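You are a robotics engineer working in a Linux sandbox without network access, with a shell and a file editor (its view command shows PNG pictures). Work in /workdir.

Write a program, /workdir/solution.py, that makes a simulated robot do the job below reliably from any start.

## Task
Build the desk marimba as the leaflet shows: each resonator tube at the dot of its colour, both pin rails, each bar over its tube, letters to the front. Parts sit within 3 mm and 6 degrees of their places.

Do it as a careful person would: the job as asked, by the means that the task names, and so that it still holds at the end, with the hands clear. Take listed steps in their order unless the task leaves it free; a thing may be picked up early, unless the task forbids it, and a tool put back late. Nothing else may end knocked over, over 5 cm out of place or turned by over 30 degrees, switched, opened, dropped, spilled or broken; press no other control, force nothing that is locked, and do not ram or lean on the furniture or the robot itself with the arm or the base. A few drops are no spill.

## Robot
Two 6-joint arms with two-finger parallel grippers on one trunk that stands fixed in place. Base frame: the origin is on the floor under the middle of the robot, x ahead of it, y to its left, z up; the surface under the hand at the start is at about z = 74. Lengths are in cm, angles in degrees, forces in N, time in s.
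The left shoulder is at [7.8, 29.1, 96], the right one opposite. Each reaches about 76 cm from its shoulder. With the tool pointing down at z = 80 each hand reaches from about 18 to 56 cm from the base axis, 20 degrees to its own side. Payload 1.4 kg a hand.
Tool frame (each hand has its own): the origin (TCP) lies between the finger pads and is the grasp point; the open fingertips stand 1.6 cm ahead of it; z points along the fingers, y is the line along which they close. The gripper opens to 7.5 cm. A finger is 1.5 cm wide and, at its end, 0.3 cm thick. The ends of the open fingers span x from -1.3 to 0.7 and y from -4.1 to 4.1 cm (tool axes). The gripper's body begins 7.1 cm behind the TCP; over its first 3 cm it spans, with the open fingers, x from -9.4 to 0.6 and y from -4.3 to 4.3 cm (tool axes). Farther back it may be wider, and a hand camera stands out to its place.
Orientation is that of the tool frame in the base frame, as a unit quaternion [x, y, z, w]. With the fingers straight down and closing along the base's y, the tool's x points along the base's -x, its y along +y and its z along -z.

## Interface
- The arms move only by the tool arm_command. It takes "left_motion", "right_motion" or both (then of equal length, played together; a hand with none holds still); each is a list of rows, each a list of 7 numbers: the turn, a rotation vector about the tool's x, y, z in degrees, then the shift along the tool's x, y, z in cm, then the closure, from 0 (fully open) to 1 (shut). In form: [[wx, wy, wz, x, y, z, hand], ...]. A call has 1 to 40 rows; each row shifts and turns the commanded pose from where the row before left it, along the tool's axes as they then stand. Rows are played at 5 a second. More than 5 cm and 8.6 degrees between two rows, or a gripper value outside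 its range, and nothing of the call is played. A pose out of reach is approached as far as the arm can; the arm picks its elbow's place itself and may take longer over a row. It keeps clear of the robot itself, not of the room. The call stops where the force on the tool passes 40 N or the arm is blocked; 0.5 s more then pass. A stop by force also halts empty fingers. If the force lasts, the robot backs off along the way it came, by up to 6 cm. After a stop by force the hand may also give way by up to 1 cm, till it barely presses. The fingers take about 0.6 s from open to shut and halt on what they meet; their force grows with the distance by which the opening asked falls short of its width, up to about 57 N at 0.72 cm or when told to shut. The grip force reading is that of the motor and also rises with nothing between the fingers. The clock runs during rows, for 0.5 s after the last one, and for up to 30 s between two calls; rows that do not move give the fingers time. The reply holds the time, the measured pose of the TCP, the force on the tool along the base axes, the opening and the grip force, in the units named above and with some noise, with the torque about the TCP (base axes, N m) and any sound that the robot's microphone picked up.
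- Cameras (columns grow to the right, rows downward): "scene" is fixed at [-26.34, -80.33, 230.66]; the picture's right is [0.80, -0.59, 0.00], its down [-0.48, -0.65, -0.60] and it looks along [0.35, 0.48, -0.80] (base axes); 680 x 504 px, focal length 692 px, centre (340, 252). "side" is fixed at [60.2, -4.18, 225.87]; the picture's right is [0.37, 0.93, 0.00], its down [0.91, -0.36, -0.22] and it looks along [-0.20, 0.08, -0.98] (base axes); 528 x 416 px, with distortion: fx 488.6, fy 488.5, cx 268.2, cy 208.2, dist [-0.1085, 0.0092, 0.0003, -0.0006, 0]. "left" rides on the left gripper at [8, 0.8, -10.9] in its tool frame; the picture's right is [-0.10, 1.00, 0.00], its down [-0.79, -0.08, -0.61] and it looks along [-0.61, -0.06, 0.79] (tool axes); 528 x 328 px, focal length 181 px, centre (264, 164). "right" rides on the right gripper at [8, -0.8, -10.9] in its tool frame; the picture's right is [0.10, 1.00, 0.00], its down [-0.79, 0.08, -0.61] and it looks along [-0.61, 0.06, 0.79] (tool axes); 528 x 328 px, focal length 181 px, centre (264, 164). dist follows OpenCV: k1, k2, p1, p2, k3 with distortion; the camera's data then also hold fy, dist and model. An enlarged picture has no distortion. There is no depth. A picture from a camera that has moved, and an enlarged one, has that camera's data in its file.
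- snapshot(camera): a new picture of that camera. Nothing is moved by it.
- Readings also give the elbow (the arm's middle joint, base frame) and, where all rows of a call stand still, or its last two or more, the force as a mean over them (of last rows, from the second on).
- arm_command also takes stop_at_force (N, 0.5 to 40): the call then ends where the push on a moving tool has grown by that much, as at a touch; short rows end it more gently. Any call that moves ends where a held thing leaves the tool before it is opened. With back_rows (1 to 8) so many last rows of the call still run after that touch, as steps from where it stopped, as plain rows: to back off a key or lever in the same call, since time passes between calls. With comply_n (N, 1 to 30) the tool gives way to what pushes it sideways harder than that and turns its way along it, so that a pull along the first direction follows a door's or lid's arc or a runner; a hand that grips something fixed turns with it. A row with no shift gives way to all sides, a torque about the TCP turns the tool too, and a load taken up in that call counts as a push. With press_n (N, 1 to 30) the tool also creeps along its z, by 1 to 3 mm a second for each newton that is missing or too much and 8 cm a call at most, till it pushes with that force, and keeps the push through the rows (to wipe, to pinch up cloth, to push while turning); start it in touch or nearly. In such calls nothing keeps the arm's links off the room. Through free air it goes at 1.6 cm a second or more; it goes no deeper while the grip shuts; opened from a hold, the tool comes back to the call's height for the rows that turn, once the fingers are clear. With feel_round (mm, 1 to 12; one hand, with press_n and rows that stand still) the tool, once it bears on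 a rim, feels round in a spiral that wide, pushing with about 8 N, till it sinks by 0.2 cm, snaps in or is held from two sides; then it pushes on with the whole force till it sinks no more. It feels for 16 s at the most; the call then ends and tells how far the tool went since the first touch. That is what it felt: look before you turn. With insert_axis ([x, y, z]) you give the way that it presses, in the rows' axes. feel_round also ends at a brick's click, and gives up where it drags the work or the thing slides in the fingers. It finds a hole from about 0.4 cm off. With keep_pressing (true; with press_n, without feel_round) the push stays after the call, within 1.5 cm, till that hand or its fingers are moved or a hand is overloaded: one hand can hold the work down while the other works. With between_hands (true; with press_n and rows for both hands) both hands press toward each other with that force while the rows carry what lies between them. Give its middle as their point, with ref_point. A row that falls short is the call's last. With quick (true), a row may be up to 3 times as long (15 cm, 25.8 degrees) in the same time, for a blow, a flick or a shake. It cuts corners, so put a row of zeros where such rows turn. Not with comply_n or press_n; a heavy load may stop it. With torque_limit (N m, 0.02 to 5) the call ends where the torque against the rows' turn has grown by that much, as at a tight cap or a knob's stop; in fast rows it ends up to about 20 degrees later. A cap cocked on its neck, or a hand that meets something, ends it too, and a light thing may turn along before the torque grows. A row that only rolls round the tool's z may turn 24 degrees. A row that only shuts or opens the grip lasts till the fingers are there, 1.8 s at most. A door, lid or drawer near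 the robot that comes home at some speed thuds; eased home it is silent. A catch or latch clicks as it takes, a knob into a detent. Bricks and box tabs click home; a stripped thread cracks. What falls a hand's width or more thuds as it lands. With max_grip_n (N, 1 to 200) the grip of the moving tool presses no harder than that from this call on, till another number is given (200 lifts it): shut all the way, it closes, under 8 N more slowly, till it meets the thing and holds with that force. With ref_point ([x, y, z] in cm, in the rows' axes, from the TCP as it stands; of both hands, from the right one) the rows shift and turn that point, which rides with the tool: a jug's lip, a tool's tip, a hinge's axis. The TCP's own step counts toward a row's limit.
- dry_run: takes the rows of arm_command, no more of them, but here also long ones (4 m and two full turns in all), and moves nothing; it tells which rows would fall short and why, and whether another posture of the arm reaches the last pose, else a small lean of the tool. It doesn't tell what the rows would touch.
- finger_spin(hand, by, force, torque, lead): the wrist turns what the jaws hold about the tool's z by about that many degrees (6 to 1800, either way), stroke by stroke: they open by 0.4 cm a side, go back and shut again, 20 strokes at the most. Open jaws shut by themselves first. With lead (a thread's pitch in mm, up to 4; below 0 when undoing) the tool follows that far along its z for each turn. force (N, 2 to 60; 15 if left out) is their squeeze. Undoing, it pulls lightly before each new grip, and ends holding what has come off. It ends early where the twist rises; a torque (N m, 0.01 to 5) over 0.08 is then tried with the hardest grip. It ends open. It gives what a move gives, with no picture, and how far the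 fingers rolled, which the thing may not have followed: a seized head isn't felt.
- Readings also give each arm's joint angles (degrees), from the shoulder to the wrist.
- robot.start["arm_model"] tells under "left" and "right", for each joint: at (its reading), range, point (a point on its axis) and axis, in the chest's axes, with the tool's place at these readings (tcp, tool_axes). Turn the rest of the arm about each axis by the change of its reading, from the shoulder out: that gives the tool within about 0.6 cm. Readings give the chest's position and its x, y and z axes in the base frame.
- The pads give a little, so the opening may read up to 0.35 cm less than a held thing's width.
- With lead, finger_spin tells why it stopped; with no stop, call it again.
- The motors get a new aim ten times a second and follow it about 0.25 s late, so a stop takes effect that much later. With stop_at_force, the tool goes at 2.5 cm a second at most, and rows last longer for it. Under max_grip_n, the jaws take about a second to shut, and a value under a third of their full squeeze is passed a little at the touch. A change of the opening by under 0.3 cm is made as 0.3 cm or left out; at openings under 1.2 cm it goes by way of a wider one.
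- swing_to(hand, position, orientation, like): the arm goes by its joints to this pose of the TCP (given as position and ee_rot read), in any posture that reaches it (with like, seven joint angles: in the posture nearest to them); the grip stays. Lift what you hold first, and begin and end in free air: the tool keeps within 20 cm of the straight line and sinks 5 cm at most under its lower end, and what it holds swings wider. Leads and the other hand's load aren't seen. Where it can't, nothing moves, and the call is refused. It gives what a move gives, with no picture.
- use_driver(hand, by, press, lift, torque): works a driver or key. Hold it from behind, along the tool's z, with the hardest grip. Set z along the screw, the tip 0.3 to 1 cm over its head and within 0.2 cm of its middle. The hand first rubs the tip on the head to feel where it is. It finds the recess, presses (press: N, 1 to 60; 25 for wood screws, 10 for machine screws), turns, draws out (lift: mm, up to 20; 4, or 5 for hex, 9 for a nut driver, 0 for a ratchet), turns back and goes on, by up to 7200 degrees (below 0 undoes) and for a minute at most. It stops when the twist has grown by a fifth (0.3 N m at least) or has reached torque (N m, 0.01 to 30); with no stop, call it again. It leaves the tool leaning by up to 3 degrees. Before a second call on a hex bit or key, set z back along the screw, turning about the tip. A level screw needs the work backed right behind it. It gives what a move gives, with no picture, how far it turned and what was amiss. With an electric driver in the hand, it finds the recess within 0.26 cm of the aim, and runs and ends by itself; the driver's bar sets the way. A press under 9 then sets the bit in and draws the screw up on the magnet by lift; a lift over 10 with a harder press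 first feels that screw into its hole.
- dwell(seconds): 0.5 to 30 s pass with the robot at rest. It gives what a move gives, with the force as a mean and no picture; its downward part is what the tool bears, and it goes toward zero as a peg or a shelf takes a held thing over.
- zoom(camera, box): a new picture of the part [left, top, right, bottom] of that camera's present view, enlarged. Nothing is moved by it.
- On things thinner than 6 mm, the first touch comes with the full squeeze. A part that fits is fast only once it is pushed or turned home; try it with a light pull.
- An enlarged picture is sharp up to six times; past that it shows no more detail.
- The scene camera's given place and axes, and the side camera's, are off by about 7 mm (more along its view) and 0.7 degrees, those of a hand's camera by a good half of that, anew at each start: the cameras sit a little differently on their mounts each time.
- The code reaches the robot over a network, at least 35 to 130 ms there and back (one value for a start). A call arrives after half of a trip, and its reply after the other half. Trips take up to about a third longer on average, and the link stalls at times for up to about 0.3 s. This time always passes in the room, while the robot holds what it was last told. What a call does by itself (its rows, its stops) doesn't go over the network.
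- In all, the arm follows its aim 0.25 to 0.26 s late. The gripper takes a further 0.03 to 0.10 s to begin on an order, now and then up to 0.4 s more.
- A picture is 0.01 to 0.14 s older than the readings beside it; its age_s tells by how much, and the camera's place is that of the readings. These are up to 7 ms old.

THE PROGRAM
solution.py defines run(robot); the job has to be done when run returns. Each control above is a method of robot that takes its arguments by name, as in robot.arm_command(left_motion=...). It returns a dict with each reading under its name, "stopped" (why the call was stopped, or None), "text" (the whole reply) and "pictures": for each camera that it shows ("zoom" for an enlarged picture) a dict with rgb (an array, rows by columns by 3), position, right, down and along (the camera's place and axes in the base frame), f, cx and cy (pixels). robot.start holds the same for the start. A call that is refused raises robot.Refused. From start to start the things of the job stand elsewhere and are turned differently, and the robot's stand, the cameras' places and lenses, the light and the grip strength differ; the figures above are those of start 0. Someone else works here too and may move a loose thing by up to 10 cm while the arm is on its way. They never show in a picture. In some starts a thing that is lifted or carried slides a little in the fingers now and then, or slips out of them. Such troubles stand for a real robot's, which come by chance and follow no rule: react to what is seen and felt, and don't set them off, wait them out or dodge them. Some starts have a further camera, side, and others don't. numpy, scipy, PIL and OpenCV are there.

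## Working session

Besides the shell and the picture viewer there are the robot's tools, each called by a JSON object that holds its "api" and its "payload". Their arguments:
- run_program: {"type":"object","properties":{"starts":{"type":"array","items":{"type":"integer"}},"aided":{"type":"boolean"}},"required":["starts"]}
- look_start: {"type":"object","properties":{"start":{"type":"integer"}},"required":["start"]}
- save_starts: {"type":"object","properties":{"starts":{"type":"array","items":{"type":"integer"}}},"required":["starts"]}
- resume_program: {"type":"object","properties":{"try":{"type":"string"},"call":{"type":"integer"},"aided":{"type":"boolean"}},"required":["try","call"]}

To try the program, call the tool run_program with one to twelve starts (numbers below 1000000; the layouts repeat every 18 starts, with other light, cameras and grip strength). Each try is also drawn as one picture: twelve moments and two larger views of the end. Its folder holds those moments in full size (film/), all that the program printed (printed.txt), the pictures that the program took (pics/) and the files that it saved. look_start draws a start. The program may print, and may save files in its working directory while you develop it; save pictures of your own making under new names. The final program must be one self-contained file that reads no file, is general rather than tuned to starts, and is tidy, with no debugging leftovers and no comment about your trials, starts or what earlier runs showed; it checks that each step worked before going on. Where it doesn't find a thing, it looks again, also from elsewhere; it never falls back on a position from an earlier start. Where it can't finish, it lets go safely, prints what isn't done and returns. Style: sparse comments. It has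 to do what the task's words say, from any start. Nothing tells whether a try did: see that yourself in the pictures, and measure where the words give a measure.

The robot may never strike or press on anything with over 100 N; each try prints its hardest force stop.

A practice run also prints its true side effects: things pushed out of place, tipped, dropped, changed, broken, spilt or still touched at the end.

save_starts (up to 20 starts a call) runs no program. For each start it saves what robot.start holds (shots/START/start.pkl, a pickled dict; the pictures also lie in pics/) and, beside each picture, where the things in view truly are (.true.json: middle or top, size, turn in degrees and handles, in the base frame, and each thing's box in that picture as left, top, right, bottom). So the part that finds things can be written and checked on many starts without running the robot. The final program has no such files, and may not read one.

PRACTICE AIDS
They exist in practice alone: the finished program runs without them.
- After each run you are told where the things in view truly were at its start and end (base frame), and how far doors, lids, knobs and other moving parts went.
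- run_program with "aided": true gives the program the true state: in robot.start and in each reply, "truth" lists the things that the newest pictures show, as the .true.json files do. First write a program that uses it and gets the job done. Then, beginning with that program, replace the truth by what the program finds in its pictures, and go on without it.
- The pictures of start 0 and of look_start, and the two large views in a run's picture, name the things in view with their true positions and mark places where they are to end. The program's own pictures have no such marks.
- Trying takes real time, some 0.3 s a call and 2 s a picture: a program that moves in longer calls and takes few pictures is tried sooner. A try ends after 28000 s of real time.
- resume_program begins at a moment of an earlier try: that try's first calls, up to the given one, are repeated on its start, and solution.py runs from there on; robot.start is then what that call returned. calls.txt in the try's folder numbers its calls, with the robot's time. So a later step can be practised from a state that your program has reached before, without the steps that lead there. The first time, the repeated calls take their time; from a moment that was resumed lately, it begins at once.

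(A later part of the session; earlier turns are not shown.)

{"api": "run_program", "payload": {"starts": [0,2,5,7,8,12,15,17]}}

```text
start 0: the program ran to its end; ended at 788 s after 475 calls; force stops 0; side effects: dm tube4 on the floor; picture: runs/015_start0/film.png
truly, at the start (base frame, cm): marimba frame middle [44.8, 10.1, 78.9], turned 86.0 degrees; resonator tube middle [17.8, 45.5, 77.7], turned -97.0 degrees; tone bar middle [39.0, -20.8, 74.7], turned -90.0 degrees; resonator tube middle [32.1, -14.3, 77.2], turned -78.0 degrees; tone bar middle [38.1, 40.0, 74.7], turned -89.0 degrees; resonator tube middle [23.5, 33.5, 76.8], turned -90.0 degrees; tone bar middle [42.7, 45.8, 74.7], turned -88.0 degrees; resonator tube middle [30.9, -30.7, 76.6], turned -103.0 degrees; tone bar middle [39.7, -38.0, 74.7], turned -97.0 degrees; resonator tube middle [21.6, 53.2, 76.3], turned -123.0 degrees; tone bar middle [45.3, -14.0, 74.7], turned -84.0 degrees; resonator tube middle [20.8, -16.0, 76.0], turned -78.0 degrees; tone bar middle [43.2, 55.6, 74.7], turned -77.0 degrees; resonator tube middle [25.9, 45.8, 75.7], turned -69.0 degrees; tone bar middle [35.2, 34.6, 74.7], turned -90.0 degrees; resonator tube middle [19.5, -24.7, 75.6], turned -95.0 degrees
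truly, at the end (base frame, cm): marimba frame middle [44.8, 10.1, 78.9], turned 86.0 degrees; resonator tube middle [43.9, -4.1, 79.1], turned 107.0 degrees; tone bar middle [39.0, -20.8, 74.7], turned -90.0 degrees; resonator tube middle [44.2, -0.1, 79.6], turned 13.0 degrees; tone bar middle [38.1, 40.0, 74.7], turned -89.0 degrees; resonator tube middle [44.4, 4.0, 80.0], turned 142.0 degrees; tone bar middle [42.7, 45.8, 74.7], turned -88.0 degrees; resonator tube middle [28.8, -55.4, 1.7], turned -33.0 degrees; tone bar middle [39.7, -38.0, 74.7], turned -97.0 degrees; resonator tube middle [25.3, 57.3, 75.7], turned -52.0 degrees; tone bar middle [45.3, -14.0, 74.7], turned -84.0 degrees; resonator tube middle [45.2, 16.4, 80.8], turned -172.0 degrees; tone bar middle [43.2, 55.6, 74.7], turned -77.0 degrees; resonator tube middle [45.5, 20.4, 81.0], turned -134.0 degrees; tone bar middle [35.2, 34.6, 74.7], turned -90.0 degrees; resonator tube middle [45.7, 24.6, 81.2], turned -83.0 degrees
orange tube: the orange tube slipped out
green tube: the fingers missed the green tube
green tube: the right arm was stopped: stopped in row 3 (right hand): the held thing left the tool; the commanded pose is now the measured one
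green tube: no way to take the green tube to its place
teal tube: the teal tube slipped out
teal tube: no way to take the teal tube to its place
blue tube: the blue tube is not where it was
blue tube: the blue tube is not where it was
blue tube: the blue tube is not where it was
blue tube: the blue tube is not where it was
blue tube: the fingers did not get round the blue tube
green tube: no way to take the green tube to its place
teal tube: no way to take the teal tube to its place
blue tube: the blue tube is not where it was
green tube: no way to take the green tube to its place
teal tube: no way to take the teal tube to its place
Stopped: a step of the leaflet could not be finished
Not in place: green tube, teal tube, rear rail, front rail, red bar, orange bar, yellow bar, green bar, teal bar, blue bar, purple bar, pink bar

start 2: the program ran to its end; ended at 898 s after 651 calls; force stops 0; side effects: none; picture: runs/015_start2/film.png
truly, at the start (base frame, cm): marimba frame middle [47.3, -4.7, 78.9], turned -90.0 degrees; resonator tube middle [30.7, 31.5, 77.7], turned -95.0 degrees; tone bar middle [56.5, -36.2, 74.7], turned -93.0 degrees; resonator tube middle [28.0, -30.2, 77.2], turned -76.0 degrees; tone bar middle [51.7, 25.0, 74.7], turned -94.0 degrees; resonator tube middle [38.5, 18.0, 76.8], turned -84.0 degrees; tone bar middle [49.3, 31.7, 74.7], turned -90.0 degrees; resonator tube middle [39.3, -55.1, 76.6], turned -58.0 degrees; tone bar middle [59.6, -50.7, 74.7], turned -89.0 degrees; resonator tube middle [30.5, 37.3, 76.3], turned -60.0 degrees; tone bar middle [51.5, -28.1, 74.7], turned -98.0 degrees; resonator tube middle [34.6, -32.8, 76.0], turned -109.0 degrees; tone bar middle [47.1, 39.6, 74.7], turned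 -109.0 degrees; resonator tube middle [29.6, 21.7, 75.7], turned -94.0 degrees; tone bar middle [54.1, 19.1, 74.7], turned -90.0 degrees; resonator tube middle [34.2, -41.2, 75.6], turned -96.0 degrees
truly, at the end (base frame, cm): marimba frame middle [47.3, -4.7, 78.9], turned -90.0 degrees; resonator tube middle [47.2, 9.7, 79.1], turned -164.0 degrees; tone bar middle [47.1, 9.8, 84.4], turned -89.0 degrees; resonator tube middle [47.3, 5.5, 79.6], turned 45.0 degrees; tone bar middle [47.1, 5.7, 84.4], turned -89.0 degrees; resonator tube middle [47.2, 1.5, 80.0], turned -99.0 degrees; tone bar middle [47.2, 1.6, 84.4], turned -90.0 degrees; resonator tube middle [47.3, -2.6, 80.1], turned -94.0 degrees; tone bar middle [47.2, -2.5, 84.4], turned -90.0 degrees; resonator tube middle [47.3, -6.8, 80.5], turned -172.0 degrees; tone bar middle [47.3, -6.6, 84.4], turned -90.0 degrees; resonator tube middle [47.4, -10.8, 80.8], turned -12.0 degrees; tone bar middle [47.3, -10.7, 84.4], turned -90.0 degrees; resonator tube middle [47.4, -15.1, 81.0], turned -91.0 degrees; tone bar middle [47.3, -14.8, 84.4], turned -90.0 degrees; resonator tube middle [47.5, -19.2, 81.2], turned 9.0 degrees
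The marimba is built.

start 5: the program ran to its end; ended at 1130 s after 772 calls; force stops 0; side effects: none; picture: runs/015_start5/film.png
truly, at the start (base frame, cm): marimba frame middle [48.3, 10.9, 78.9], turned -96.0 degrees; resonator tube middle [31.4, 45.6, 77.7], turned -111.0 degrees; tone bar middle [48.6, -22.0, 74.7], turned -88.0 degrees; resonator tube middle [32.6, -20.2, 77.2], turned -103.0 degrees; tone bar middle [47.4, 40.2, 74.7], turned -88.0 degrees; resonator tube middle [29.8, 32.9, 76.8], turned -65.0 degrees; tone bar middle [47.5, 46.8, 74.7], turned -86.0 degrees; resonator tube middle [44.1, -38.4, 76.6], turned -113.0 degrees; tone bar middle [61.0, -37.0, 74.7], turned -92.0 degrees; resonator tube middle [34.0, 54.8, 76.3], turned -109.0 degrees; tone bar middle [47.5, -14.6, 74.7], turned 86.0 degrees; resonator tube middle [33.5, -14.5, 76.0], turned -90.0 degrees; tone bar middle [55.6, 56.8, 74.7], turned -97.0 degrees; resonator tube middle [31.0, 39.3, 75.7], turned -83.0 degrees; tone bar middle [49.9, 34.1, 74.7], turned -94.0 degrees; resonator tube middle [30.5, -29.5, 75.6], turned -95.0 degrees
truly, at the end (base frame, cm): marimba frame middle [48.3, 10.9, 78.9], turned -96.0 degrees; resonator tube middle [49.9, 25.2, 79.1], turned 133.0 degrees; tone bar middle [49.7, 25.3, 84.4], turned -96.0 degrees; resonator tube middle [49.4, 21.2, 79.6], turned -112.0 degrees; tone bar middle [49.4, 21.2, 84.4], turned -96.0 degrees; resonator tube middle [48.9, 17.1, 80.0], turned -173.0 degrees; tone bar middle [48.9, 17.1, 84.4], turned -96.0 degrees; resonator tube middle [48.6, 13.0, 80.1], turned -58.0 degrees; tone bar middle [48.6, 13.1, 84.4], turned -96.0 degrees; resonator tube middle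 [48.0, 8.9, 80.5], turned 151.0 degrees; tone bar middle [48.2, 9.0, 84.4], turned -96.0 degrees; resonator tube middle [47.6, 4.7, 80.8], turned -72.0 degrees; tone bar middle [47.7, 4.9, 84.4], turned -96.0 degrees; resonator tube middle [47.2, 0.6, 81.0], turned -177.0 degrees; tone bar middle [47.3, 0.8, 84.4], turned -96.0 degrees; resonator tube middle [46.9, -3.4, 81.2], turned 4.0 degrees
pink bar: the frame is out of sight
pink bar: the frame is out of sight
The marimba is built.

start 7: the program ran to its end; ended at 889 s after 629 calls; force stops 0; side effects: none; picture: runs/015_start7/film.png
truly, at the start (base frame, cm): marimba frame middle [37.7, 1.0, 78.9], turned -90.0 degrees; resonator tube middle [23.0, 37.0, 77.7], turned -105.0 degrees; tone bar middle [47.7, -30.3, 74.7], turned -95.0 degrees; resonator tube middle [29.6, -30.0, 77.2], turned -83.0 degrees; tone bar middle [45.9, 28.9, 74.7], turned -91.0 degrees; resonator tube middle [22.2, 23.5, 76.8], turned -102.0 degrees; tone bar middle [38.8, 35.4, 74.7], turned -88.0 degrees; resonator tube middle [22.3, -44.4, 76.6], turned -77.0 degrees; tone bar middle [36.6, -44.2, 74.7], turned -99.0 degrees; resonator tube middle [19.3, 45.9, 76.3], turned -60.0 degrees; tone bar middle [36.7, -22.9, 74.7], turned -89.0 degrees; resonator tube middle [18.5, -24.2, 76.0], turned -95.0 degrees; tone bar middle [41.1, 46.4, 74.7], turned -122.0 degrees; resonator tube middle [24.6, 30.2, 75.7], turned -125.0 degrees; tone bar middle [38.6, 23.3, 74.7], turned -91.0 degrees; resonator tube middle [21.1, -38.1, 75.6], turned -65.0 degrees
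truly, at the end (base frame, cm): marimba frame middle [37.6, 1.0, 78.9], turned -90.0 degrees; resonator tube middle [37.6, 15.3, 79.1], turned -159.0 degrees; tone bar middle [47.7, -30.3, 74.7], turned -95.0 degrees; resonator tube middle [37.5, 11.1, 79.6], turned 20.0 degrees; tone bar middle [45.9, 28.9, 74.7], turned -91.0 degrees; resonator tube middle [37.5, 7.2, 80.0], turned -150.0 degrees; tone bar middle [38.8, 35.4, 74.7], turned -88.0 degrees; resonator tube middle [37.6, 2.9, 80.1], turned 16.0 degrees; tone bar middle [36.6, -44.2, 74.7], turned -99.0 degrees; resonator tube middle [37.7, -1.0, 80.5], turned -153.0 degrees; tone bar middle [36.7, -22.9, 74.7], turned -89.0 degrees; resonator tube middle [37.8, -5.1, 80.8], turned -130.0 degrees; tone bar middle [41.1, 46.4, 74.7], turned -122.0 degrees; resonator tube middle [37.7, -9.2, 81.0], turned 100.0 degrees; tone bar middle [38.6, 23.3, 74.7], turned -91.0 degrees; resonator tube middle [37.9, -13.5, 81.2], turned -15.0 degrees
teal tube: the teal tube is not where it was
teal tube: the left arm was stopped: stopped in row 4 (left hand): the arm was blocked; the commanded pose is now the measured one
blue tube: the blue tube is not where it was
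blue tube: the blue tube is not where it was
rear rail: the rear rail is not where it was
rear rail: the rear rail is not where it was
front rail: the front rail is not where it was
front rail: the front rail is not where it was
front rail: the front rail is not where it was
front rail: the front rail is not where it was
front rail: the front rail is not where it was
front rail: the front rail is not where it was
front rail: the front rail is not where it was
front rail: the front rail is not where it was
front rail: the front rail is not where it was
front rail: the front rail is not where it was
front rail: the front rail is not where it was
front rail: the front rail is not where it was
front rail: the front rail is not where it was
front rail: the front rail is not where it was
front rail: the front rail is not where it was
Stopped: a step of the leaflet could not be finished
Not in place: front rail, red bar, orange bar, yellow bar, green bar, teal bar, blue bar, purple bar, pink bar

start 8: the program ran to its end; ended at 2155 s after 1228 calls; force stops 2, the hardest at 52 N; side effects: none; picture: runs/015_start8/film.png
truly, at the start (base frame, cm): marimba frame middle [47.2, 15.8, 78.9], turned -98.0 degrees; resonator tube middle [34.9, 58.1, 77.7], turned -112.0 degrees; tone bar middle [45.6, -16.3, 74.7], turned -92.0 degrees; resonator tube middle [26.8, -15.7, 77.2], turned -102.0 degrees; tone bar middle [54.4, 43.7, 74.7], turned -89.0 degrees; resonator tube middle [25.2, 38.0, 76.8], turned -63.0 degrees; tone bar middle [46.4, 51.9, 74.7], turned -87.0 degrees; resonator tube middle [31.4, -32.7, 76.6], turned -68.0 degrees; tone bar middle [48.3, -28.0, 74.7], turned -87.0 degrees; resonator tube middle [27.8, 56.5, 76.3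], turned -81.0 degrees; tone bar middle [47.8, -8.3, 74.7], turned -100.0 degrees; resonator tube middle [22.6, -7.4, 76.0], turned -91.0 degrees; tone bar middle [47.7, 59.5, 74.7], turned -103.0 degrees; resonator tube middle [32.4, 47.6, 75.7], turned -56.0 degrees; tone bar middle [44.5, 38.5, 74.7], turned -90.0 degrees; resonator tube middle [24.1, -24.6, 75.6], turned -74.0 degrees
truly, at the end (base frame, cm): marimba frame middle [56.6, 15.4, 78.9], turned -67.0 degrees; resonator tube middle [51.1, 28.6, 79.1], turned 170.0 degrees; tone bar middle [51.2, 28.8, 84.4], turned -67.0 degrees; resonator tube middle [52.6, 24.9, 79.6], turned -153.0 degrees; tone bar middle [52.7, 25.0, 84.4], turned -67.0 degrees; resonator tube middle [54.2, 21.1, 80.0], turned -92.0 degrees; tone bar middle [54.3, 21.2, 84.4], turned -67.0 degrees; resonator tube middle [55.8, 17.3, 80.1], turned -5.0 degrees; tone bar middle [55.9, 17.4, 84.4], turned -67.0 degrees; resonator tube middle [57.4, 13.5, 80.5], turned -172.0 degrees; tone bar middle [57.5, 13.6, 84.4], turned -66.0 degrees; resonator tube middle [59.0, 9.7, 80.8], turned -67.0 degrees; tone bar middle [59.5, 8.9, 85.8], turned -54.0 degrees; resonator tube middle [60.5, 6.0, 81.0], turned -78.0 degrees; tone bar middle [60.7, 5.9, 84.4], turned -67.0 degrees; resonator tube middle [62.2, 2.3, 81.2], turned -36.0 degrees
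red bar: the red bar is not where it was
pink bar: the frame is out of sight
While letting go: the pink bar slipped out
pink bar: the frame is out of sight
pink bar: the frame is out of sight
pink bar: the frame is out of sight
pink bar: the pink bar slipped out
pink bar: the frame is out of sight
blue bar: no way to take the blue bar to its place
purple bar: the right arm was stopped: stopped in row 3 (right hand): the force on the tool passed its limit at 52 N (the readings are from after the stop); the commanded pose is now the measured one
purple bar: the right arm was stopped: stopped in row 3 (right hand): the force on the tool passed its limit at 46 N (the readings are from after the stop); the commanded pose is now the measured one
purple bar: the purple bar is not where it was
purple bar: the purple bar is not where it was
purple bar: the purple bar is not where it was
pink bar: no way to take the pink bar to its place
Stopped: a step of the leaflet could not be finished
Not in place: blue bar, purple bar, pink bar

start 12: the program ran to its end; ended at 954 s after 680 calls; force stops 0; side effects: none; picture: runs/015_start12/film.png
truly, at the start (base frame, cm): marimba frame middle [47.9, -0.7, 78.9], turned -87.0 degrees; resonator tube middle [23.9, 36.3, 77.7], turned -86.0 degrees; tone bar middle [45.5, -31.1, 74.7], turned -85.0 degrees; resonator tube middle [23.0, -22.6, 77.2], turned -80.0 degrees; tone bar middle [44.3, 29.7, 74.7], turned -93.0 degrees; resonator tube middle [30.0, 22.8, 76.8], turned -70.0 degrees; tone bar middle [42.7, 35.8, 74.7], turned -91.0 degrees; resonator tube middle [33.4, -44.5, 76.6], turned -70.0 degrees; tone bar middle [47.6, -45.3, 74.7], turned -103.0 degrees; resonator tube middle [32.3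, 42.2, 76.3], turned -79.0 degrees; tone bar middle [50.0, -23.3, 74.7], turned -89.0 degrees; resonator tube middle [35.4, -20.7, 76.0], turned -106.0 degrees; tone bar middle [45.9, 43.7, 74.7], turned -86.0 degrees; resonator tube middle [26.7, 29.5, 75.7], turned -114.0 degrees; tone bar middle [48.6, 23.8, 74.7], turned -93.0 degrees; resonator tube middle [30.4, -38.0, 75.6], turned -83.0 degrees
truly, at the end (base frame, cm): marimba frame middle [47.9, -0.7, 78.9], turned -87.0 degrees; resonator tube middle [47.2, 13.7, 79.1], turned -131.0 degrees; tone bar middle [45.5, -31.1, 74.7], turned -85.0 degrees; resonator tube middle [47.4, 9.6, 79.6], turned -51.0 degrees; tone bar middle [44.3, 29.7, 74.7], turned -93.0 degrees; resonator tube middle [47.6, 5.4, 80.0], turned 32.0 degrees; tone bar middle [42.7, 35.8, 74.7], turned -91.0 degrees; resonator tube middle [47.9, 1.4, 80.1], turned 34.0 degrees; tone bar middle [47.6, -45.3, 74.7], turned -103.0 degrees; resonator tube middle [48.0, -2.8, 80.5], turned -157.0 degrees; tone bar middle [50.0, -23.3, 74.7], turned -89.0 degrees; resonator tube middle [48.2, -6.7, 80.8], turned 119.0 degrees; tone bar middle [45.9, 43.7, 74.7], turned -86.0 degrees; resonator tube middle [48.5, -10.9, 81.0], turned 118.0 degrees; tone bar middle [48.6, 23.8, 74.7], turned -93.0 degrees; resonator tube middle [48.7, -15.1, 81.2], turned 32.0 degrees
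rear rail: the rear rail slipped out
rear rail: no way to take the rear rail to its place
front rail: the front rail is not where it was
front rail: the front rail is not where it was
front rail: the front rail is not where it was
front rail: the front rail is not where it was
front rail: the front rail is not where it was
rear rail: no way to take the rear rail to its place
front rail: the front rail is not where it was
front rail: the front rail is not where it was
front rail: the front rail is not where it was
front rail: the front rail is not where it was
front rail: the front rail is not where it was
rear rail: no way to take the rear rail to its place
front rail: the front rail is not where it was
front rail: the front rail is not where it was
front rail: the front rail is not where it was
front rail: the front rail is not where it was
front rail: the front rail is not where it was
Stopped: a step of the leaflet could not be finished
Not in place: rear rail, front rail, red bar, orange bar, yellow bar, green bar, teal bar, blue bar, purple bar, pink bar

start 15: the program ran to its end; ended at 1285 s after 880 calls; force stops 0; side effects: none; picture: runs/015_start15/film.png
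truly, at the start (base frame, cm): marimba frame middle [50.5, 10.4, 78.9], turned 102.0 degrees; resonator tube middle [36.7, 53.2, 77.7], turned -97.0 degrees; tone bar middle [50.3, -20.7, 74.7], turned -86.0 degrees; resonator tube middle [29.4, -22.0, 77.2], turned -86.0 degrees; tone bar middle [45.2, 40.3, 74.7], turned -94.0 degrees; resonator tube middle [30.8, 33.6, 76.8], turned -105.0 degrees; tone bar middle [44.6, 46.1, 74.7], turned -89.0 degrees; resonator tube middle [29.3, -38.9, 76.6], turned -87.0 degrees; tone bar middle [42.7, -36.1, 74.7], turned -114.0 degrees; resonator tube middle [28.6, 51.3, 76.3], turned -63.0 degrees; tone bar middle [44.5, -12.9, 74.7], turned -92.0 degrees; resonator tube middle [31.6, -15.3, 76.0], turned -87.0 degrees; tone bar middle [50.1, 56.3, 74.7], turned -75.0 degrees; resonator tube middle [24.2, 35.8, 75.7], turned -112.0 degrees; tone bar middle [44.5, 33.5, 74.7], turned -90.0 degrees; resonator tube middle [23.9, -22.5, 75.6], turned -90.0 degrees
truly, at the end (base frame, cm): marimba frame middle [50.5, 10.4, 78.9], turned 102.0 degrees; resonator tube middle [53.5, -3.5, 79.1], turned -171.0 degrees; tone bar middle [53.8, -3.7, 84.4], turned 102.0 degrees; resonator tube middle [52.8, 0.4, 79.6], turned -75.0 degrees; tone bar middle [52.8, 0.3, 84.4], turned 102.0 degrees; resonator tube middle [51.7, 4.5, 80.0], turned 151.0 degrees; tone bar middle [51.9, 4.3, 84.4], turned 103.0 degrees; resonator tube middle [50.9, 8.5, 80.1], turned 42.0 degrees; tone bar middle [51.0, 8.5, 84.4], turned 102.0 degrees; resonator tube middle [50.2, 12.5, 80.5], turned -169.0 degrees; tone bar middle [50.2, 12.3, 84.4], turned 102.0 degrees; resonator tube middle [49.2, 16.6, 80.8], turned -91.0 degrees; tone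 bar middle [49.2, 16.3, 84.4], turned 102.0 degrees; resonator tube middle [48.3, 20.5, 81.0], turned 130.0 degrees; tone bar middle [48.3, 20.3, 84.4], turned 102.0 degrees; resonator tube middle [47.3, 24.5, 81.2], turned -34.0 degrees
red bar: the fingers did not get round the red bar
yellow bar: no way to take the yellow bar to its place
The marimba is built.

start 17: the program ran to its end; ended at 985 s after 704 calls; force stops 0; side effects: none; picture: runs/015_start17/film.png
truly, at the start (base frame, cm): marimba frame middle [48.8, -5.3, 78.9], turned -92.0 degrees; resonator tube middle [30.4, 31.7, 77.7], turned -93.0 degrees; tone bar middle [48.6, -35.4, 74.7], turned -96.0 degrees; resonator tube middle [33.3, -36.3, 77.2], turned -53.0 degrees; tone bar middle [53.4, 24.2, 74.7], turned -88.0 degrees; resonator tube middle [35.5, 18.4, 76.8], turned -67.0 degrees; tone bar middle [50.2, 31.2, 74.7], turned -92.0 degrees; resonator tube middle [39.7, -54.3, 76.6], turned -77.0 degrees; tone bar middle [57.4, -51.5, 74.7], turned -106.0 degrees; resonator tube middle [35.7, 39.6, 76.3], turned -69.0 degrees; tone bar middle [50.0, -27.7, 74.7], turned -91.0 degrees; resonator tube middle [36.9, -27.3, 76.0], turned -88.0 degrees; tone bar middle [56.1, 41.0, 74.7], turned -64.0 degrees; resonator tube middle [27.5, 23.2, 75.7], turned -91.0 degrees; tone bar middle [49.6, 17.3, 74.7], turned -93.0 degrees; resonator tube middle [34.8, -42.4, 75.6], turned -91.0 degrees
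truly, at the end (base frame, cm): marimba frame middle [48.8, -5.3, 78.9], turned -92.0 degrees; resonator tube middle [49.1, 9.0, 79.1], turned -167.0 degrees; tone bar middle [49.2, 9.2, 84.4], turned -92.0 degrees; resonator tube middle [49.2, 4.9, 79.6], turned 43.0 degrees; tone bar middle [49.1, 5.1, 84.4], turned -92.0 degrees; resonator tube middle [49.1, 0.9, 80.0], turned -109.0 degrees; tone bar middle [49.0, 1.0, 84.4], turned -92.0 degrees; resonator tube middle [48.9, -3.4, 80.1], turned 42.0 degrees; tone bar middle [48.8, -3.1, 84.4], turned -92.0 degrees; resonator tube middle [48.7, -7.3, 80.5], turned -130.0 degrees; tone bar middle [48.7, -7.2, 84.4], turned -92.0 degrees; resonator tube middle [48.6, -11.5, 80.8], turned 38.0 degrees; tone bar middle [48.6, -11.3, 84.4], turned -92.0 degrees; resonator tube middle [48.4, -15.6, 81.0], turned -96.0 degrees; tone bar middle [48.4, -15.4, 84.4], turned -92.0 degrees; resonator tube middle [48.4, -19.8, 81.2], turned 12.0 degrees
pink bar: the pink bar has shifted in the fingers
The marimba is built.
```

```bash
cd /workdir; dev/lg 15_0 0 330 170 | grep -v "observe\|missed" | sed -n 8,140p
```

```text
19 travel right (23.0 -38.0 98.0 y-0 t-12 r0) off [. -.09 .02] [-18. 1. 107. 84. -4. -19.]
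22 travel right (26.0 -38.0 98.0 y-0 t-0 r0) off [-.42 -.21 .04] [-18. -3. 108. 77. -1. -18.]
24 mount right 7.5 [-.83 .85 .9] [168.5 174.5 162.5]
25 travel left (26.0 38.0 98.0 y-0 t-0 r0) off [-.04 .01 .03] [18. -3. 108. 76. -. 18.]
29 travel right (26.0 -38.0 98.0 y-0 t-0 r0) off [.02 -.01 -.07] [-18. -4. 108. 75. -. -18.]
33 travel left (26.0 12.0 98.0 y-0 t-0 r0) off [.19 -.32 .09] [-37. 7. 98. 74. . -36.]
37 travel left (26.0 38.0 98.0 y-0 t-0 r0) off [-.17 .15 .15] [18. -4. 109. 74. 1. 17.]
38 travel right (26.0 -12.0 98.0 y-0 t-0 r0) off [.36 .16 .3] [36. 7. 100. 73. -. 37.]
42 travel right (26.0 -38.0 98.0 y-0 t-0 r0) off [-.3 .12 .13] [-18. -4. 112. 71. -1. -16.]
43 travel left (41.0 37.0 97.0 y-0 t8 r0) off [-.18 . .16] [10. 21. 82. 70. -1. 11.]
47 travel left (26.0 38.0 98.0 y-0 t-0 r0) off [.28 -.42 -.2] [17. -3. 110. 73. -. 17.]
48 travel right (41.0 -37.0 97.0 y-0 t8 r0) off [.16 -.16 .] [-10. 22. 84. 66. -. -12.]
51 map frame (42.7 11.0 74.0 y90 t-0 r0); red tube (18.2 46.2 74.0 y-120 t-0 r0); orange tube (31.7 -14.3 74.0 y56 t-0 r0); yellow tube (24.9 33.7 74.0 y-73 t-0 r0); gree
51 ===== red tube
51 plan red tube left (18.2 45.8 81.5 y90 t20 r0) total 2.2 here .3 seat 1.9
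52 travel right (26.0 -38.0 98.0 y-0 t-0 r0) off [.27 .54 -.16] [-17. -3. 112. 70. -. -16.]
53 travel left (18.2 45.8 88.9 y90 t20 r0) off [-.14 .02 .15] [50. -20. 142. 43. 13. -38.]
54 pick 4.0 off [-.56 .18 -7.66] [-1.38 -.75 -.58] change [-.18 .69 .07] [.01 . .04]
56 pick 1.8 off [.01 -.27 -3.88] [-.49 -.05 .19] change [.01 .67 -.] [.02 . .06]
58 pick 1.5 off [.13 -.1 -1.66] [-.11 -.27 .1] change [.11 .63 -.04] [.03 . .07]
59 at [-. -.1 .04] [-1.2 1.3 .5]
60 gap 3.4 [. -.6 1.8]
62 grip .99/53 [-.31 .53 -.] [.03 -.01 .02]
62 destination direct -.8 best .9
63 travel left (42.7 -3.1 94.6 y-59 t20 r-0) off [-.04 -.12 .25] [-42. 44. 51. 65. -4. 16.]
67 grip .74/97 [.43 .06 .] [-.01 .06 -.01]
67 offsets .80/319 [-.31 .2 1.02] [-.39 .31 -.51] [.2 -1.3 .4]
70 grip .80/101 [.03 -.03 -.] [. .02 -.01]
70 offsets .80/302 [-.1 -.16 .24] [.16 .18 .21] [-3.8 2. -1.3]
74 grip .75/100 [.01 -.01 .] [-. . -.]
74 offsets .79/315 [.09 .16 .41] [-.04 .02 -.14] [.8 .5 .1]
76 grip .77/99 [.04 .01 .] [-. .01 -.]
76 offsets .79/307 [-.06 -.02 .22] [.04 -.04 .02] [-.2 . .6]
78 grip .87/84 [-.28 .02 -.] [-.01 -.05 .01]
78 offsets .82/310 [-.05 -.01 -.78] [-.1 .04 .01] [-.1 .4 .3]
80 grip .92/74 [-.1 .01 -.] [-. -.05 .02]
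80 offsets .86/318 [-.01 .03 -2.29] [-.13 -.01 -.02] [-1.4 .5 .4]
82 grip .94/63 [-.04 .03 -.] [. -.06 .04]
82 offsets .85/321 [. .06 -3.82] [.06 -.3 -.05] [-.5 -.4 1.2]
84 grip .99/52 [-.18 -.04 .] [-. -.05 .02]
84 offsets .79/332 [. .05 -5.45] [-.08 -.44 -.09] [.3 -.8 1.3]
86 grip .99/52 [-.17 -.02 .] [-. -.03 .01]
86 offsets .77/337 [-. .01 -5.52] [.16 -.26 .18] [.2 -.8 9.7]
89 sits red tube .97/61 1 [.02 -.03 -.11]
89 ===== red tube seated
89 ===== orange tube
89 plan orange tube right (31.6 -15.0 80.7 y26 t20 r0) total 2.1 here .2 seat 1.9
90 travel left (26.0 38.0 98.0 y-0 t-0 r0) off [-.18 -.22 .28] [18. -4. 110. 74. . 18.]
91 travel right (31.6 -15.0 88.9 y26 t20 r0) off [-.77 -.23 -.05] [31. 2. 128. 32. -2. 4.]
92 pick 4.0 off [2.42 1.93 -7.67] [1.46 -1.05 .93] change [-2.09 .81 .76] [.06 -. .15]
94 pick 1.8 off [-.01 -.14 -4.19] [.32 -.25 -.36] change [-2.15 .61 .78] [.1 . .27]
96 pick 1.5 off [-.04 -.06 -1.82] [.23 .42 -.13] change [-2.17 .63 .79] [.21 . .57]
97 at [.05 .01 -.03] [1. -.5 1.7]
98 gap 2.88 [-1.1 -.8 2.2]
100 grip .98/63 [3.19 -1.65 -.03] [-.34 -.06 .02]
100 destination direct -.7 best 1.9
101 travel right (44.9 1.2 93.9 y45 t17 r2) off [.28 .01 .26] [39. 51. 42. 70. 1. -5.]
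105 grip .78/78 [-.16 .06 -.] [-.01 -.06 .02]
105 offsets .88/650 [.09 .29 1.18] [-.11 .33 .16] [1.1 1. 1.3]
109 grip .76/79 [-. .11 -.] [-.01 -.01 .01]
109 offsets .86/669 [-.06 -.07 .35] [.31 .05 .19] [-.2 . .3]
113 grip .80/89 [.25 .09 .] [-.01 .04 -.01]
113 offsets .87/658 [-.1 .14 .02] [-.28 .31 -.11] [1.5 .8 -.4]
116 grip .82/78 [-.08 .13 -.] [-.02 -.02 .]
116 offsets .87/670 [.02 .01 .37] [-.28 .2 -.07] [-1.6 -1.8 .8]
118 grip .69/75 [-2.53 .01 -.] [-.01 -.05 -.21]
118 offsets .86/673 [.59 -.64 -.69] [-.75 .08 -.07] [2.5 1.5 5.6]
119 TEXT stopped in row 4 (right hand): the held thing left the tool; the commanded pose is now the measured one
119 !! orange tube: the orange tube slipped out
121 travel right (45.5 .6 88.9 y45 t18 r0) off [.06 . -.19] [38. 47. 62. 52. 1. -7.]
122 travel right (26.0 -38.0 98.0 y-0 t-0 r0) off [.04 .05 .12] [-18. -3. 112. 72. -1. -17.]
123 travel left (38.2 11.6 99.0 y-0 t16 r0) off [-.05 -.05 -.02] [-30. 18. 81. 68. 7. -28.]
127 sits orange tube .88/85 1 [.08 -.07 .07]
127 ===== orange tube seated
127 ===== yellow tube
127 plan yellow tube left (24.8 33.6 79.9 y47 t10 r0) total 1.1 here .1 seat 1.0
128 travel left (24.8 33.6 88.8 y47 t10 r0) off [-.43 .11 .33] [12. -14. 138. 49. 8. -34.]
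129 pick 4.0 off [-.84 .12 -9.26] [1.04 .45 .17] change [.7 1.08 -.12] [. . .02]
131 pick 1.8 off [-.23 -. -4.06] [.07 .09 .85] change [.78 1.08 -.14] [.02 . .1]
133 pick 1.5 off [-.03 .1 -1.82] [.09 .07 .32] change [.73 1.05 -.13] [.03 . .19]
134 at [.1 -.05 .05] [-.4 -.6 .6]
135 gap 3.37 [1.2 .3 .5]
137 grip .96/58 [-.52 -.09 .] [.07 -.08 -.01]
137 destination direct -1.4 best 1.0
138 travel left (43.5 3.8 93.0 y-81 t10 r0) off [.03 -.14 .37] [-37. 44. 53. 74. -6. 44.]
141 grip .83/75 [-.15 -.01 .] [-.01 -.03 .01]
141 offsets .94/277 [-.05 .39 1.58] [-.7 .08 -.94] [-.9 -.6 .9]
143 grip .75/71 [-.15 .01 -.] [-. -.04 .02]
143 offsets .94/290 [.04 .09 .21] [-.23 .16 .03] [-2.1 1.1 .3]
145 grip .82/72 [-.09 .03 -.] [-.01 -.02 .01]
145 offsets .95/287 [-. -.05 .33] [-.1 .34 -.04] [-.3 -.3 1.]
147 grip .76/66 [-.17 .03 -.] [-. -.02 .]
147 offsets .93/283 [.08 .14 -.54] [-.38 -.39 .1] [-2.2 -.2 4.2]
149 grip .55/61 [-2.64 .08 -.] [. .02 -.21]
149 offsets .94/291 [-.67 -.11 -1.84] [-1.32 -.26 -.13] [-.4 -.4 .1]
151 grip .82/51 [-.65 .06 -.] [. -.04 -.02]
151 offsets .95/314 [-.49 -.03 -4.03] [-.1 -.27 .08] [3.5 -3.9 -.4]
154 sits yellow tube .97/58 1 [-.05 -.06 -.09]
154 ===== yellow tube seated
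154 ===== green tube
154 plan green tube right (31.2 -29.5 79.4 y-51 t27 r0) total 3.6 here .8 seat 2.8
155 travel left (26.0 38.0 98.0 y-0 t-0 r0) off [.19 .07 .31] [18. -3. 108. 74. 1. 18.]
156 travel right (31.2 -29.5 88.9 y-51 t27 r0) off [-.39 -.01 .06] [9. -7. 136. 38. -24. 56.]
157 pick 4.0 off [1.29 -2.07 -9.46] [3.54 -.92 5.53] change [-1.95 -.59 .99] [2.28 . 4.48]
159 pick 1.8 off [-.34 -.15 -3.89] [-.01 .58 -.09] change [-1.87 -1. .95] [2.28 . 4.48]
161 pick 1.5 off [-.13 .24 -1.91] [-.38 .52 -.91] change [-1.86 -1.03 .95] [2.28 . 4.48]
162 at [-.01 .04 .04] [-.4 -.7 1.]
163 gap .0 [.2 .6 -.1]
165 travel right (31.7 -31.8 88.9 y-57 t27 r0) off [.23 .03 -.11] [4. -4. 134. 38. -25. 58.]
166 travel right (26.0 -38.0 98.0 y-0 t-0 r0) off [.26 .12 -.03] [-17. -2. 112. 71. -1. -17.]
170 plan green tube right (29.1 -29.4 79.4 y60 t27 r0) total 3.6 here .9 seat 2.8
171 travel right (29.1 -29.4 88.9 y60 t27 r0) off [-.35 -.14 -.05] [-6. -11. 139. 41. 22. -63.]
172 pick 4.0 off [.65 1.38 -9.2] [1.6 -.88 -1.26] change [-1.09 .37 .56] [.03 -. .06]
174 pick 1.8 off [.01 -.32 -4.2] [.31 .4 1.29] change [-1.1 .28 .56] [.02 -. .04]
176 pick 1.5 off [.01 -.13 -1.72] [.08 .28 .11] change [-1.06 .23 .54] [.06 -. .11]
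178 at [-.05 .04 .09] [-1.8 -.5 -1.3]
179 TEXT stopped in row 3 (right hand): the held thing left the tool; the commanded pose is now the measured one
179 !! green tube: the right arm was stopped: stopped in row 3 (right hand): the held thing left the tool; the commanded pose is now the measured one
180 TEXT heard: thud
181 travel right (29.9 -28.4 88.9 y60 t27 r-1) off [.12 .03 -.13] [-2. -11. 140. 37. 21. -60.]
182 travel right (24.0 -36.0 95.0 y-0 t-12 r0) off [.05 .04 -.09] [-12. 4. 116. 72. -4. -12.]
187 travel right (26.0 -38.0 98.0 y-0 t-0 r0) off [-.39 -.12 .09] [-18. -3. 112. 72. -2. -16.]
191 travel right (30.0 -22.0 94.0 y80 t10 r0) off [-.24 -.03 .19] [23. -4. 120. 58. 6. -57.]
195 travel right (36.0 -30.0 96.0 y-50 t10 r0) off [.4 .4 -.03] [-1. 8. 104. 62. -7. 47.]
199 travel right (26.0 -12.0 98.0 y-0 t-0 r0) off [.33 .09 -.24] [37. 8. 100. 72. -1. 38.]
203 travel right (41.0 -37.0 97.0 y-0 t8 r0) off [.21 .1 -.1] [-10. 22. 84. 67. -1. -10.]
207 travel right (40.0 -14.0 97.0 y20 t12 r0) off [-.37 .08 .3] [26. 21. 84. 63. -1. 4.]
211 travel right (48.0 -30.0 94.0 y15 t15 r0) off [-.34 -.2 -.03] [1. 29. 80. 57. 1. -13.]
215 travel right (26.0 -38.0 98.0 y-0 t-0 r0) off [.68 -.08 -.3] [-18. -2. 112. 69. -. -18.]
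216 travel left (26.0 12.0 98.0 y-0 t-0 r0) off [.03 -.11 -.05] [-37. 7. 97. 76. -. -36.]
221 travel left (30.0 22.0 94.0 y-80 t10 r0) off [-.07 .35 .07] [-21. -4. 117. 62. -8. 58.]
225 travel left (40.0 14.0 97.0 y-20 t12 r0) off [.04 -.42 .14] [-26. 21. 80. 66. 1. -4.]
229 travel left (48.0 30.0 94.0 y-15 t15 r0) off [-.49 .36 .31] [-. 29. 77. 61. -1. 14.]
```

View /workdir/runs/015_start0/film.png

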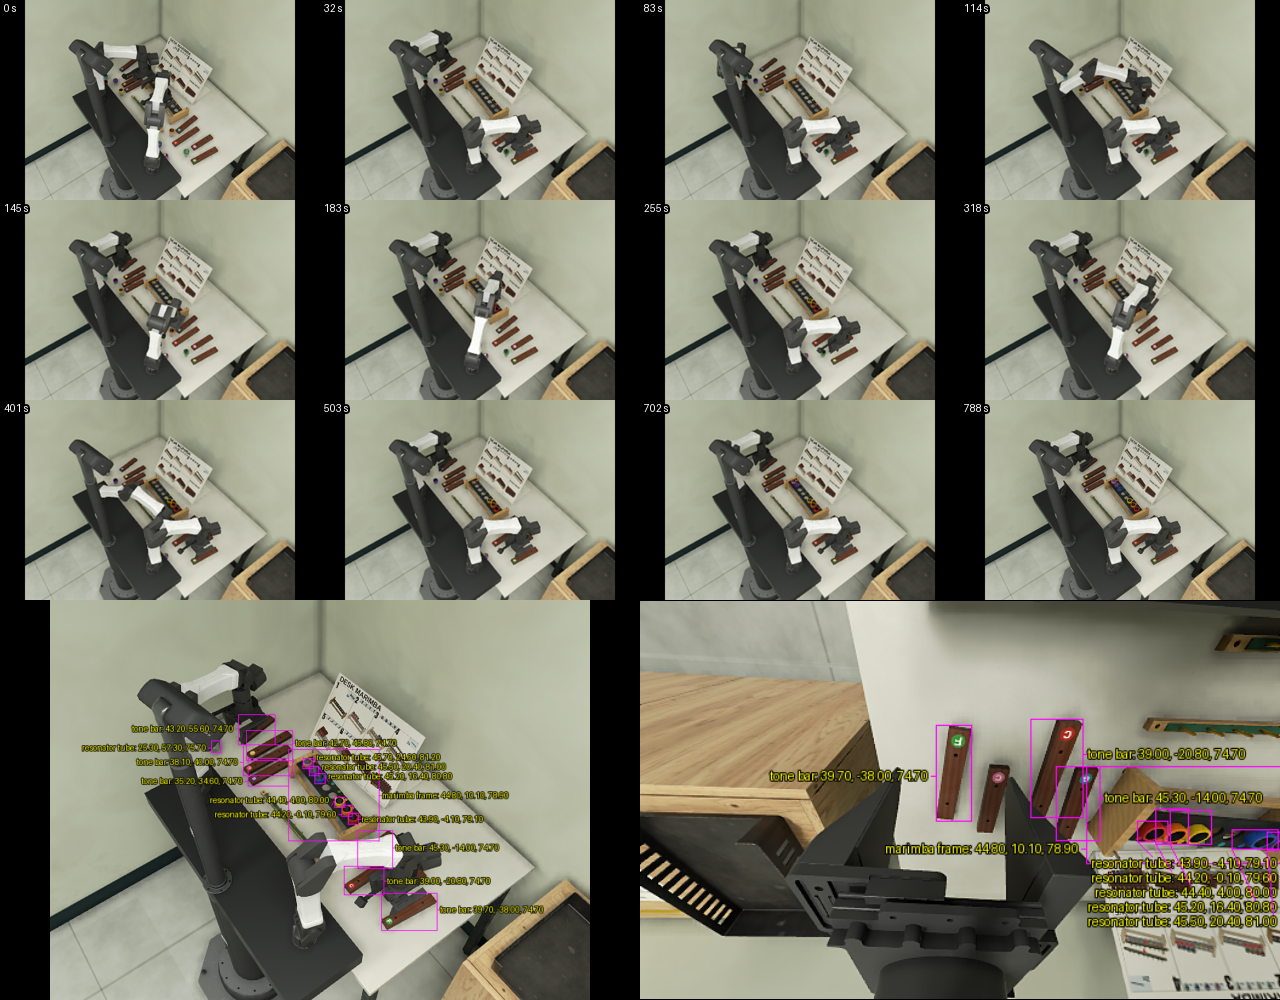

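```bash
cd /workdir; grep -H "mount" runs/01[35]_*/log.txt | sed -E 's/ +/ /g' | cut -c6-130; python3 -c "
import cv2,glob,numpy as np
ims=[cv2.resize(cv2.imread(f),(320,200)) for f in sorted(glob.glob('runs/015_*/tips_*.png'))]
cv2.imwrite('/tmp/a.png',np.vstack([np.hstack(ims[i:i+4]) for i in range(0,16,4)]))"
```

```text
013_start0/log.txt: 12 6s mount left 7.5 [-0.43 -0.04 -0.01] [172.5 166. 149. ]
013_start0/log.txt: 24 13s mount right 7.5 [-0.54 0.69 0.42] [168.5 174. 161.5]
013_start1/log.txt: 12 6s mount left 7.5 [-0.14 -0.04 0.07] [154.5 146. 121.5]
013_start1/log.txt: 24 12s mount right 7.5 [ 0.24 -0.25 0.05] [239. 234.5 195. ]
013_start12/log.txt: 12 6s mount left 7.49 [-0.34 -0.54 0.17] [138. 145. 134.5]
013_start12/log.txt: 24 12s mount right 7.49 [ 0.07 -0.33 -0.22] [164.5 175. 164.5]
013_start17/log.txt: 12 6s mount left 7.5 [0.24 0. 0.11] [160. 162.5 149. ]
013_start17/log.txt: 24 11s mount right 7.5 [-0.31 0.07 0.37] [149. 156. 143.25]
013_start5/log.txt: 12 6s mount left 7.5 [-0.31 0.1 0.61] [187. 187.25 174.25]
013_start5/log.txt: 24 12s mount right 7.5 [-0.43 -0.28 0.5 ] [194. 198. 190.]
013_start7/log.txt: 12 6s mount left 7.5 [-0.08 0.16 -0. ] [152.5 152.5 138. ]
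013_start7/log.txt: 24 12s mount right 7.5 [ 0.05 0.02 -0.29] [176. 183.5 171. ]
015_start0/log.txt: 12 7s mount left 7.5 [-0.43 -0.05 -0.02] [173. 166.5 149. ]
015_start0/log.txt: 24 14s mount right 7.5 [-0.83 0.85 0.9 ] [168.5 174.5 162.5]
015_start12/log.txt: 12 7s mount left 7.49 [-0.34 -0.53 0.17] [138.5 144.5 134.75]
015_start12/log.txt: 24 13s mount right 7.49 [ 0.08 -0.33 -0.22] [164.5 175. 165. ]
015_start15/log.txt: 12 6s mount left 7.5 [-0.36 0.09 -0.05] [169. 164.75 148. ]
015_start15/log.txt: 24 13s mount right 7.5 [-0.07 0. 0.23] [129. 135.5 128. ]
015_start17/log.txt: 12 7s mount left 7.5 [0.24 0. 0.11] [160. 162. 148.5]
015_start17/log.txt: 24 14s mount right 7.5 [-0.31 0.07 0.37] [148.5 155.75 143. ]
015_start2/log.txt: 12 6s mount left 7.49 [ 0.09 0.55 -0.4 ] [165. 161. 143.]
015_start2/log.txt: 24 12s mount right 7.49 [-0.18 -0.16 -0.52] [169.5 166. 150. ]
015_start5/log.txt: 12 6s mount left 7.5 [-0.31 0.11 0.61] [187. 187.25 174.25]
015_start5/log.txt: 24 13s mount right 7.5 [-0.43 -0.28 0.5 ] [194. 198. 189.75]
015_start7/log.txt: 12 7s mount left 7.5 [-0.07 0.16 -0.01] [152.5 153. 138. ]
015_start7/log.txt: 24 13s mount right 7.5 [ 0.06 0.01 -0.27] [176.5 184. 171. ]
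015_start8/log.txt: 12 7s mount left 7.5 [-0.32 -0.12 0.25] [142.5 137. 115.5]
015_start8/log.txt: 24 14s mount right 7.5 [-0.99 -0.23 -0.94] [210.5 208.5 184.5]
```

View /tmp/a.png

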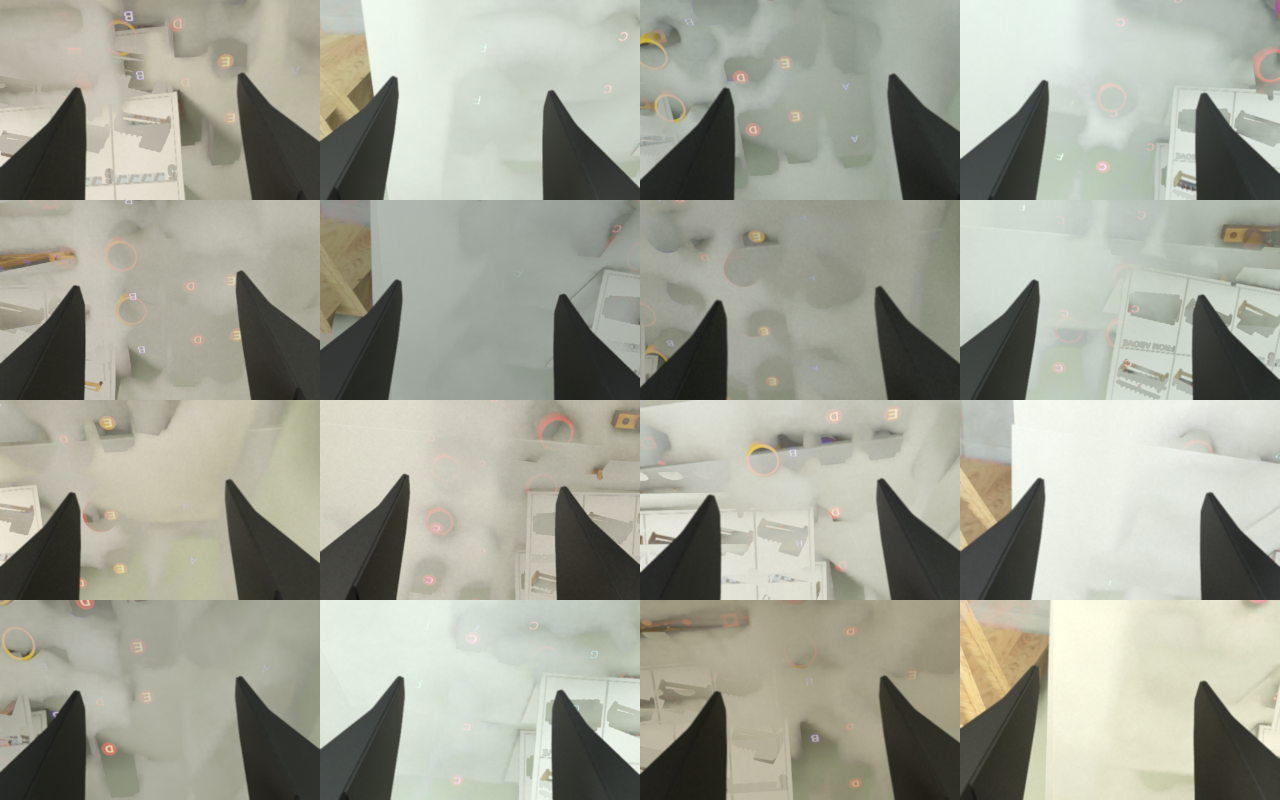

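```bash
cd /workdir; dev/lg 15_0 245 300 170 | grep -v "observe\|missed" | head -30; echo; dev/lg 15_12 330 420 170 | grep -v "missed" | grep -A40 "===== rear" | head -50
```

```text
246 grip 1.00/53 [-.63 -.14 .] [.03 -.09 .04]
246 destination direct -1.8 best .5
247 TEXT stopped in row 4 (left hand): the held thing left the tool; the commanded pose is now the measured one
247 !! teal tube: the teal tube slipped out
249 travel left (21.7 53.6 91.8 y52 t-0 r0) off [. .01 .] [55. 14. 104. 62. 1. 3.]
250 travel left (24.0 36.0 95.0 y-0 t-12 r0) off [.08 -.1 -.11] [13. 3. 112. 77. 3. 12.]
254 !! teal tube: no way to take the teal tube to its place
254 ===== teal tube FAILED
254 ===== blue tube
254 plan blue tube left (20.2 -15.6 78.2 y5 t-0 r0) total .9 here .4 seat .5
255 travel left (20.2 -15.6 88.7 y5 t-0 r0) off [-.25 -.22 .05] [-68. 55. 45. 79. -. -72.]
256 pick 4.0 off [1.11 -.48 -10.19] [-.73 -.18 -.95] change [-.8 -.76 .] [. . .]
258 pick 1.8 off [.18 -.33 -3.98] [.85 -.14 -4.45] change [-.84 -.61 .] [. . -4.99]
262 !! blue tube: the blue tube is not where it was
263 travel left (21.2 -16.2 88.7 y9 t0 r0) off [.05 -.09 -.48] [-67. 58. 40. 82. . -76.]
264 travel left (26.0 38.0 98.0 y-0 t-0 r0) off [-.25 .11 .33] [18. -4. 109. 75. 1. 17.]
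265 travel right (30.0 -22.0 94.0 y80 t10 r0) off [-.38 -.32 -.14] [22. -4. 121. 58. 6. -57.]
268 plan blue tube left (20.3 -14.8 78.2 y-20 t-0 r0) total 1.9 here 1.4 seat .5
269 travel right (26.0 -38.0 98.0 y-0 t-0 r0) off [.48 .18 -.27] [-17. -3. 113. 70. -. -19.]
270 travel left (20.2 -14.6 88.7 y-20 t-0 r0) off [-.45 -.31 .7] [-69. 58. 37. 84. -. -48.]
271 pick 4.0 off [1.31 -1.58 -10.94] [-.85 .57 -1.13] change [-1.31 -1.27 .] [. . .03]
273 pick 1.8 off [.51 -.52 -4.22] [.42 -.22 .17] change [-1.35 -1.14 .] [. . .04]
277 !! blue tube: the blue tube is not where it was
278 travel left (20.5 -14.3 88.8 y-20 t-0 r1) off [.04 -.11 -.6] [-68. 59. 37. 84. -. -48.]
279 travel left (26.0 38.0 98.0 y-0 t-0 r0) off [.04 .22 .25] [18. -3. 108. 75. 1. 18.]
280 travel right (30.0 -22.0 94.0 y80 t10 r0) off [-.13 -.3 -.02] [22. -3. 120. 58. 7. -56.]
283 plan blue tube left (20.3 -15.0 78.2 y25 t-0 r0) total 4.2 here 3.7 seat .5
284 travel right (26.0 -38.0 98.0 y-0 t-0 r0) off [.64 .33 -.21] [-17. -2. 112. 70. -. -18.]
285 travel left (20.3 -15.0 88.7 y25 t-0 r0) off [-.53 -.42 .8] [-68. 48. 57. 75. -1. -91.]
287 pick 4.0 off [.97 -1.1 -10.42] [.02 .22 .18] change [-.32 -1.38 .] [. . -.]

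412 ===== rear rail
412 plan rear rail left (30.5 .7 77.9 y-6 t10 r0) total 8.2 here .1 seat inf
413 travel right (26.0 -38.0 98.0 y-0 t-0 r0) off [-.12 -.06 .01] [-20. -4. 110. 73. 2. -19.]
414 travel left (30.5 .7 88.8 y-6 t10 r0) off [-.48 .48 -.43] [-48. 28. 90. 57. 5. -41.]
415 observe left level [.37 -.35 -.02] | rear rail .97/404 [.09 -.13 .01] | front rail .79/270 [.83 -1.08 .26] | frame .78/239 [-.17 -.19 .01] | teal bar .92/29 [1.64 2.0
415 pick 4.0 off [.49 -.82 -10.52] [-1.13 -.6 -5.24] change [-.05 -.34 .01] [-.72 . -4.06]
417 observe left level [.2 .03 -.05] | rear rail .97/536 [-.18 .19 -.04] | front rail .79/312 [.47 -.58 .13]
417 pick 1.8 off [-.24 -.12 -4.4] [-.16 -.29 .03] change [-.01 -.51 .] [-.73 . -4.14]
419 observe left level [.01 .15 .] | rear rail .96/643 [-.12 .53 -.01] | front rail .90/347 [.13 -.44 .01]
419 pick 1.5 off [-.19 -.07 -1.64] [-.03 .48 .34] change [.17 -.64 -.03] [-.68 . -3.84]
420 at [.01 -.03 -.08] [-.8 1.4 1.5]
```

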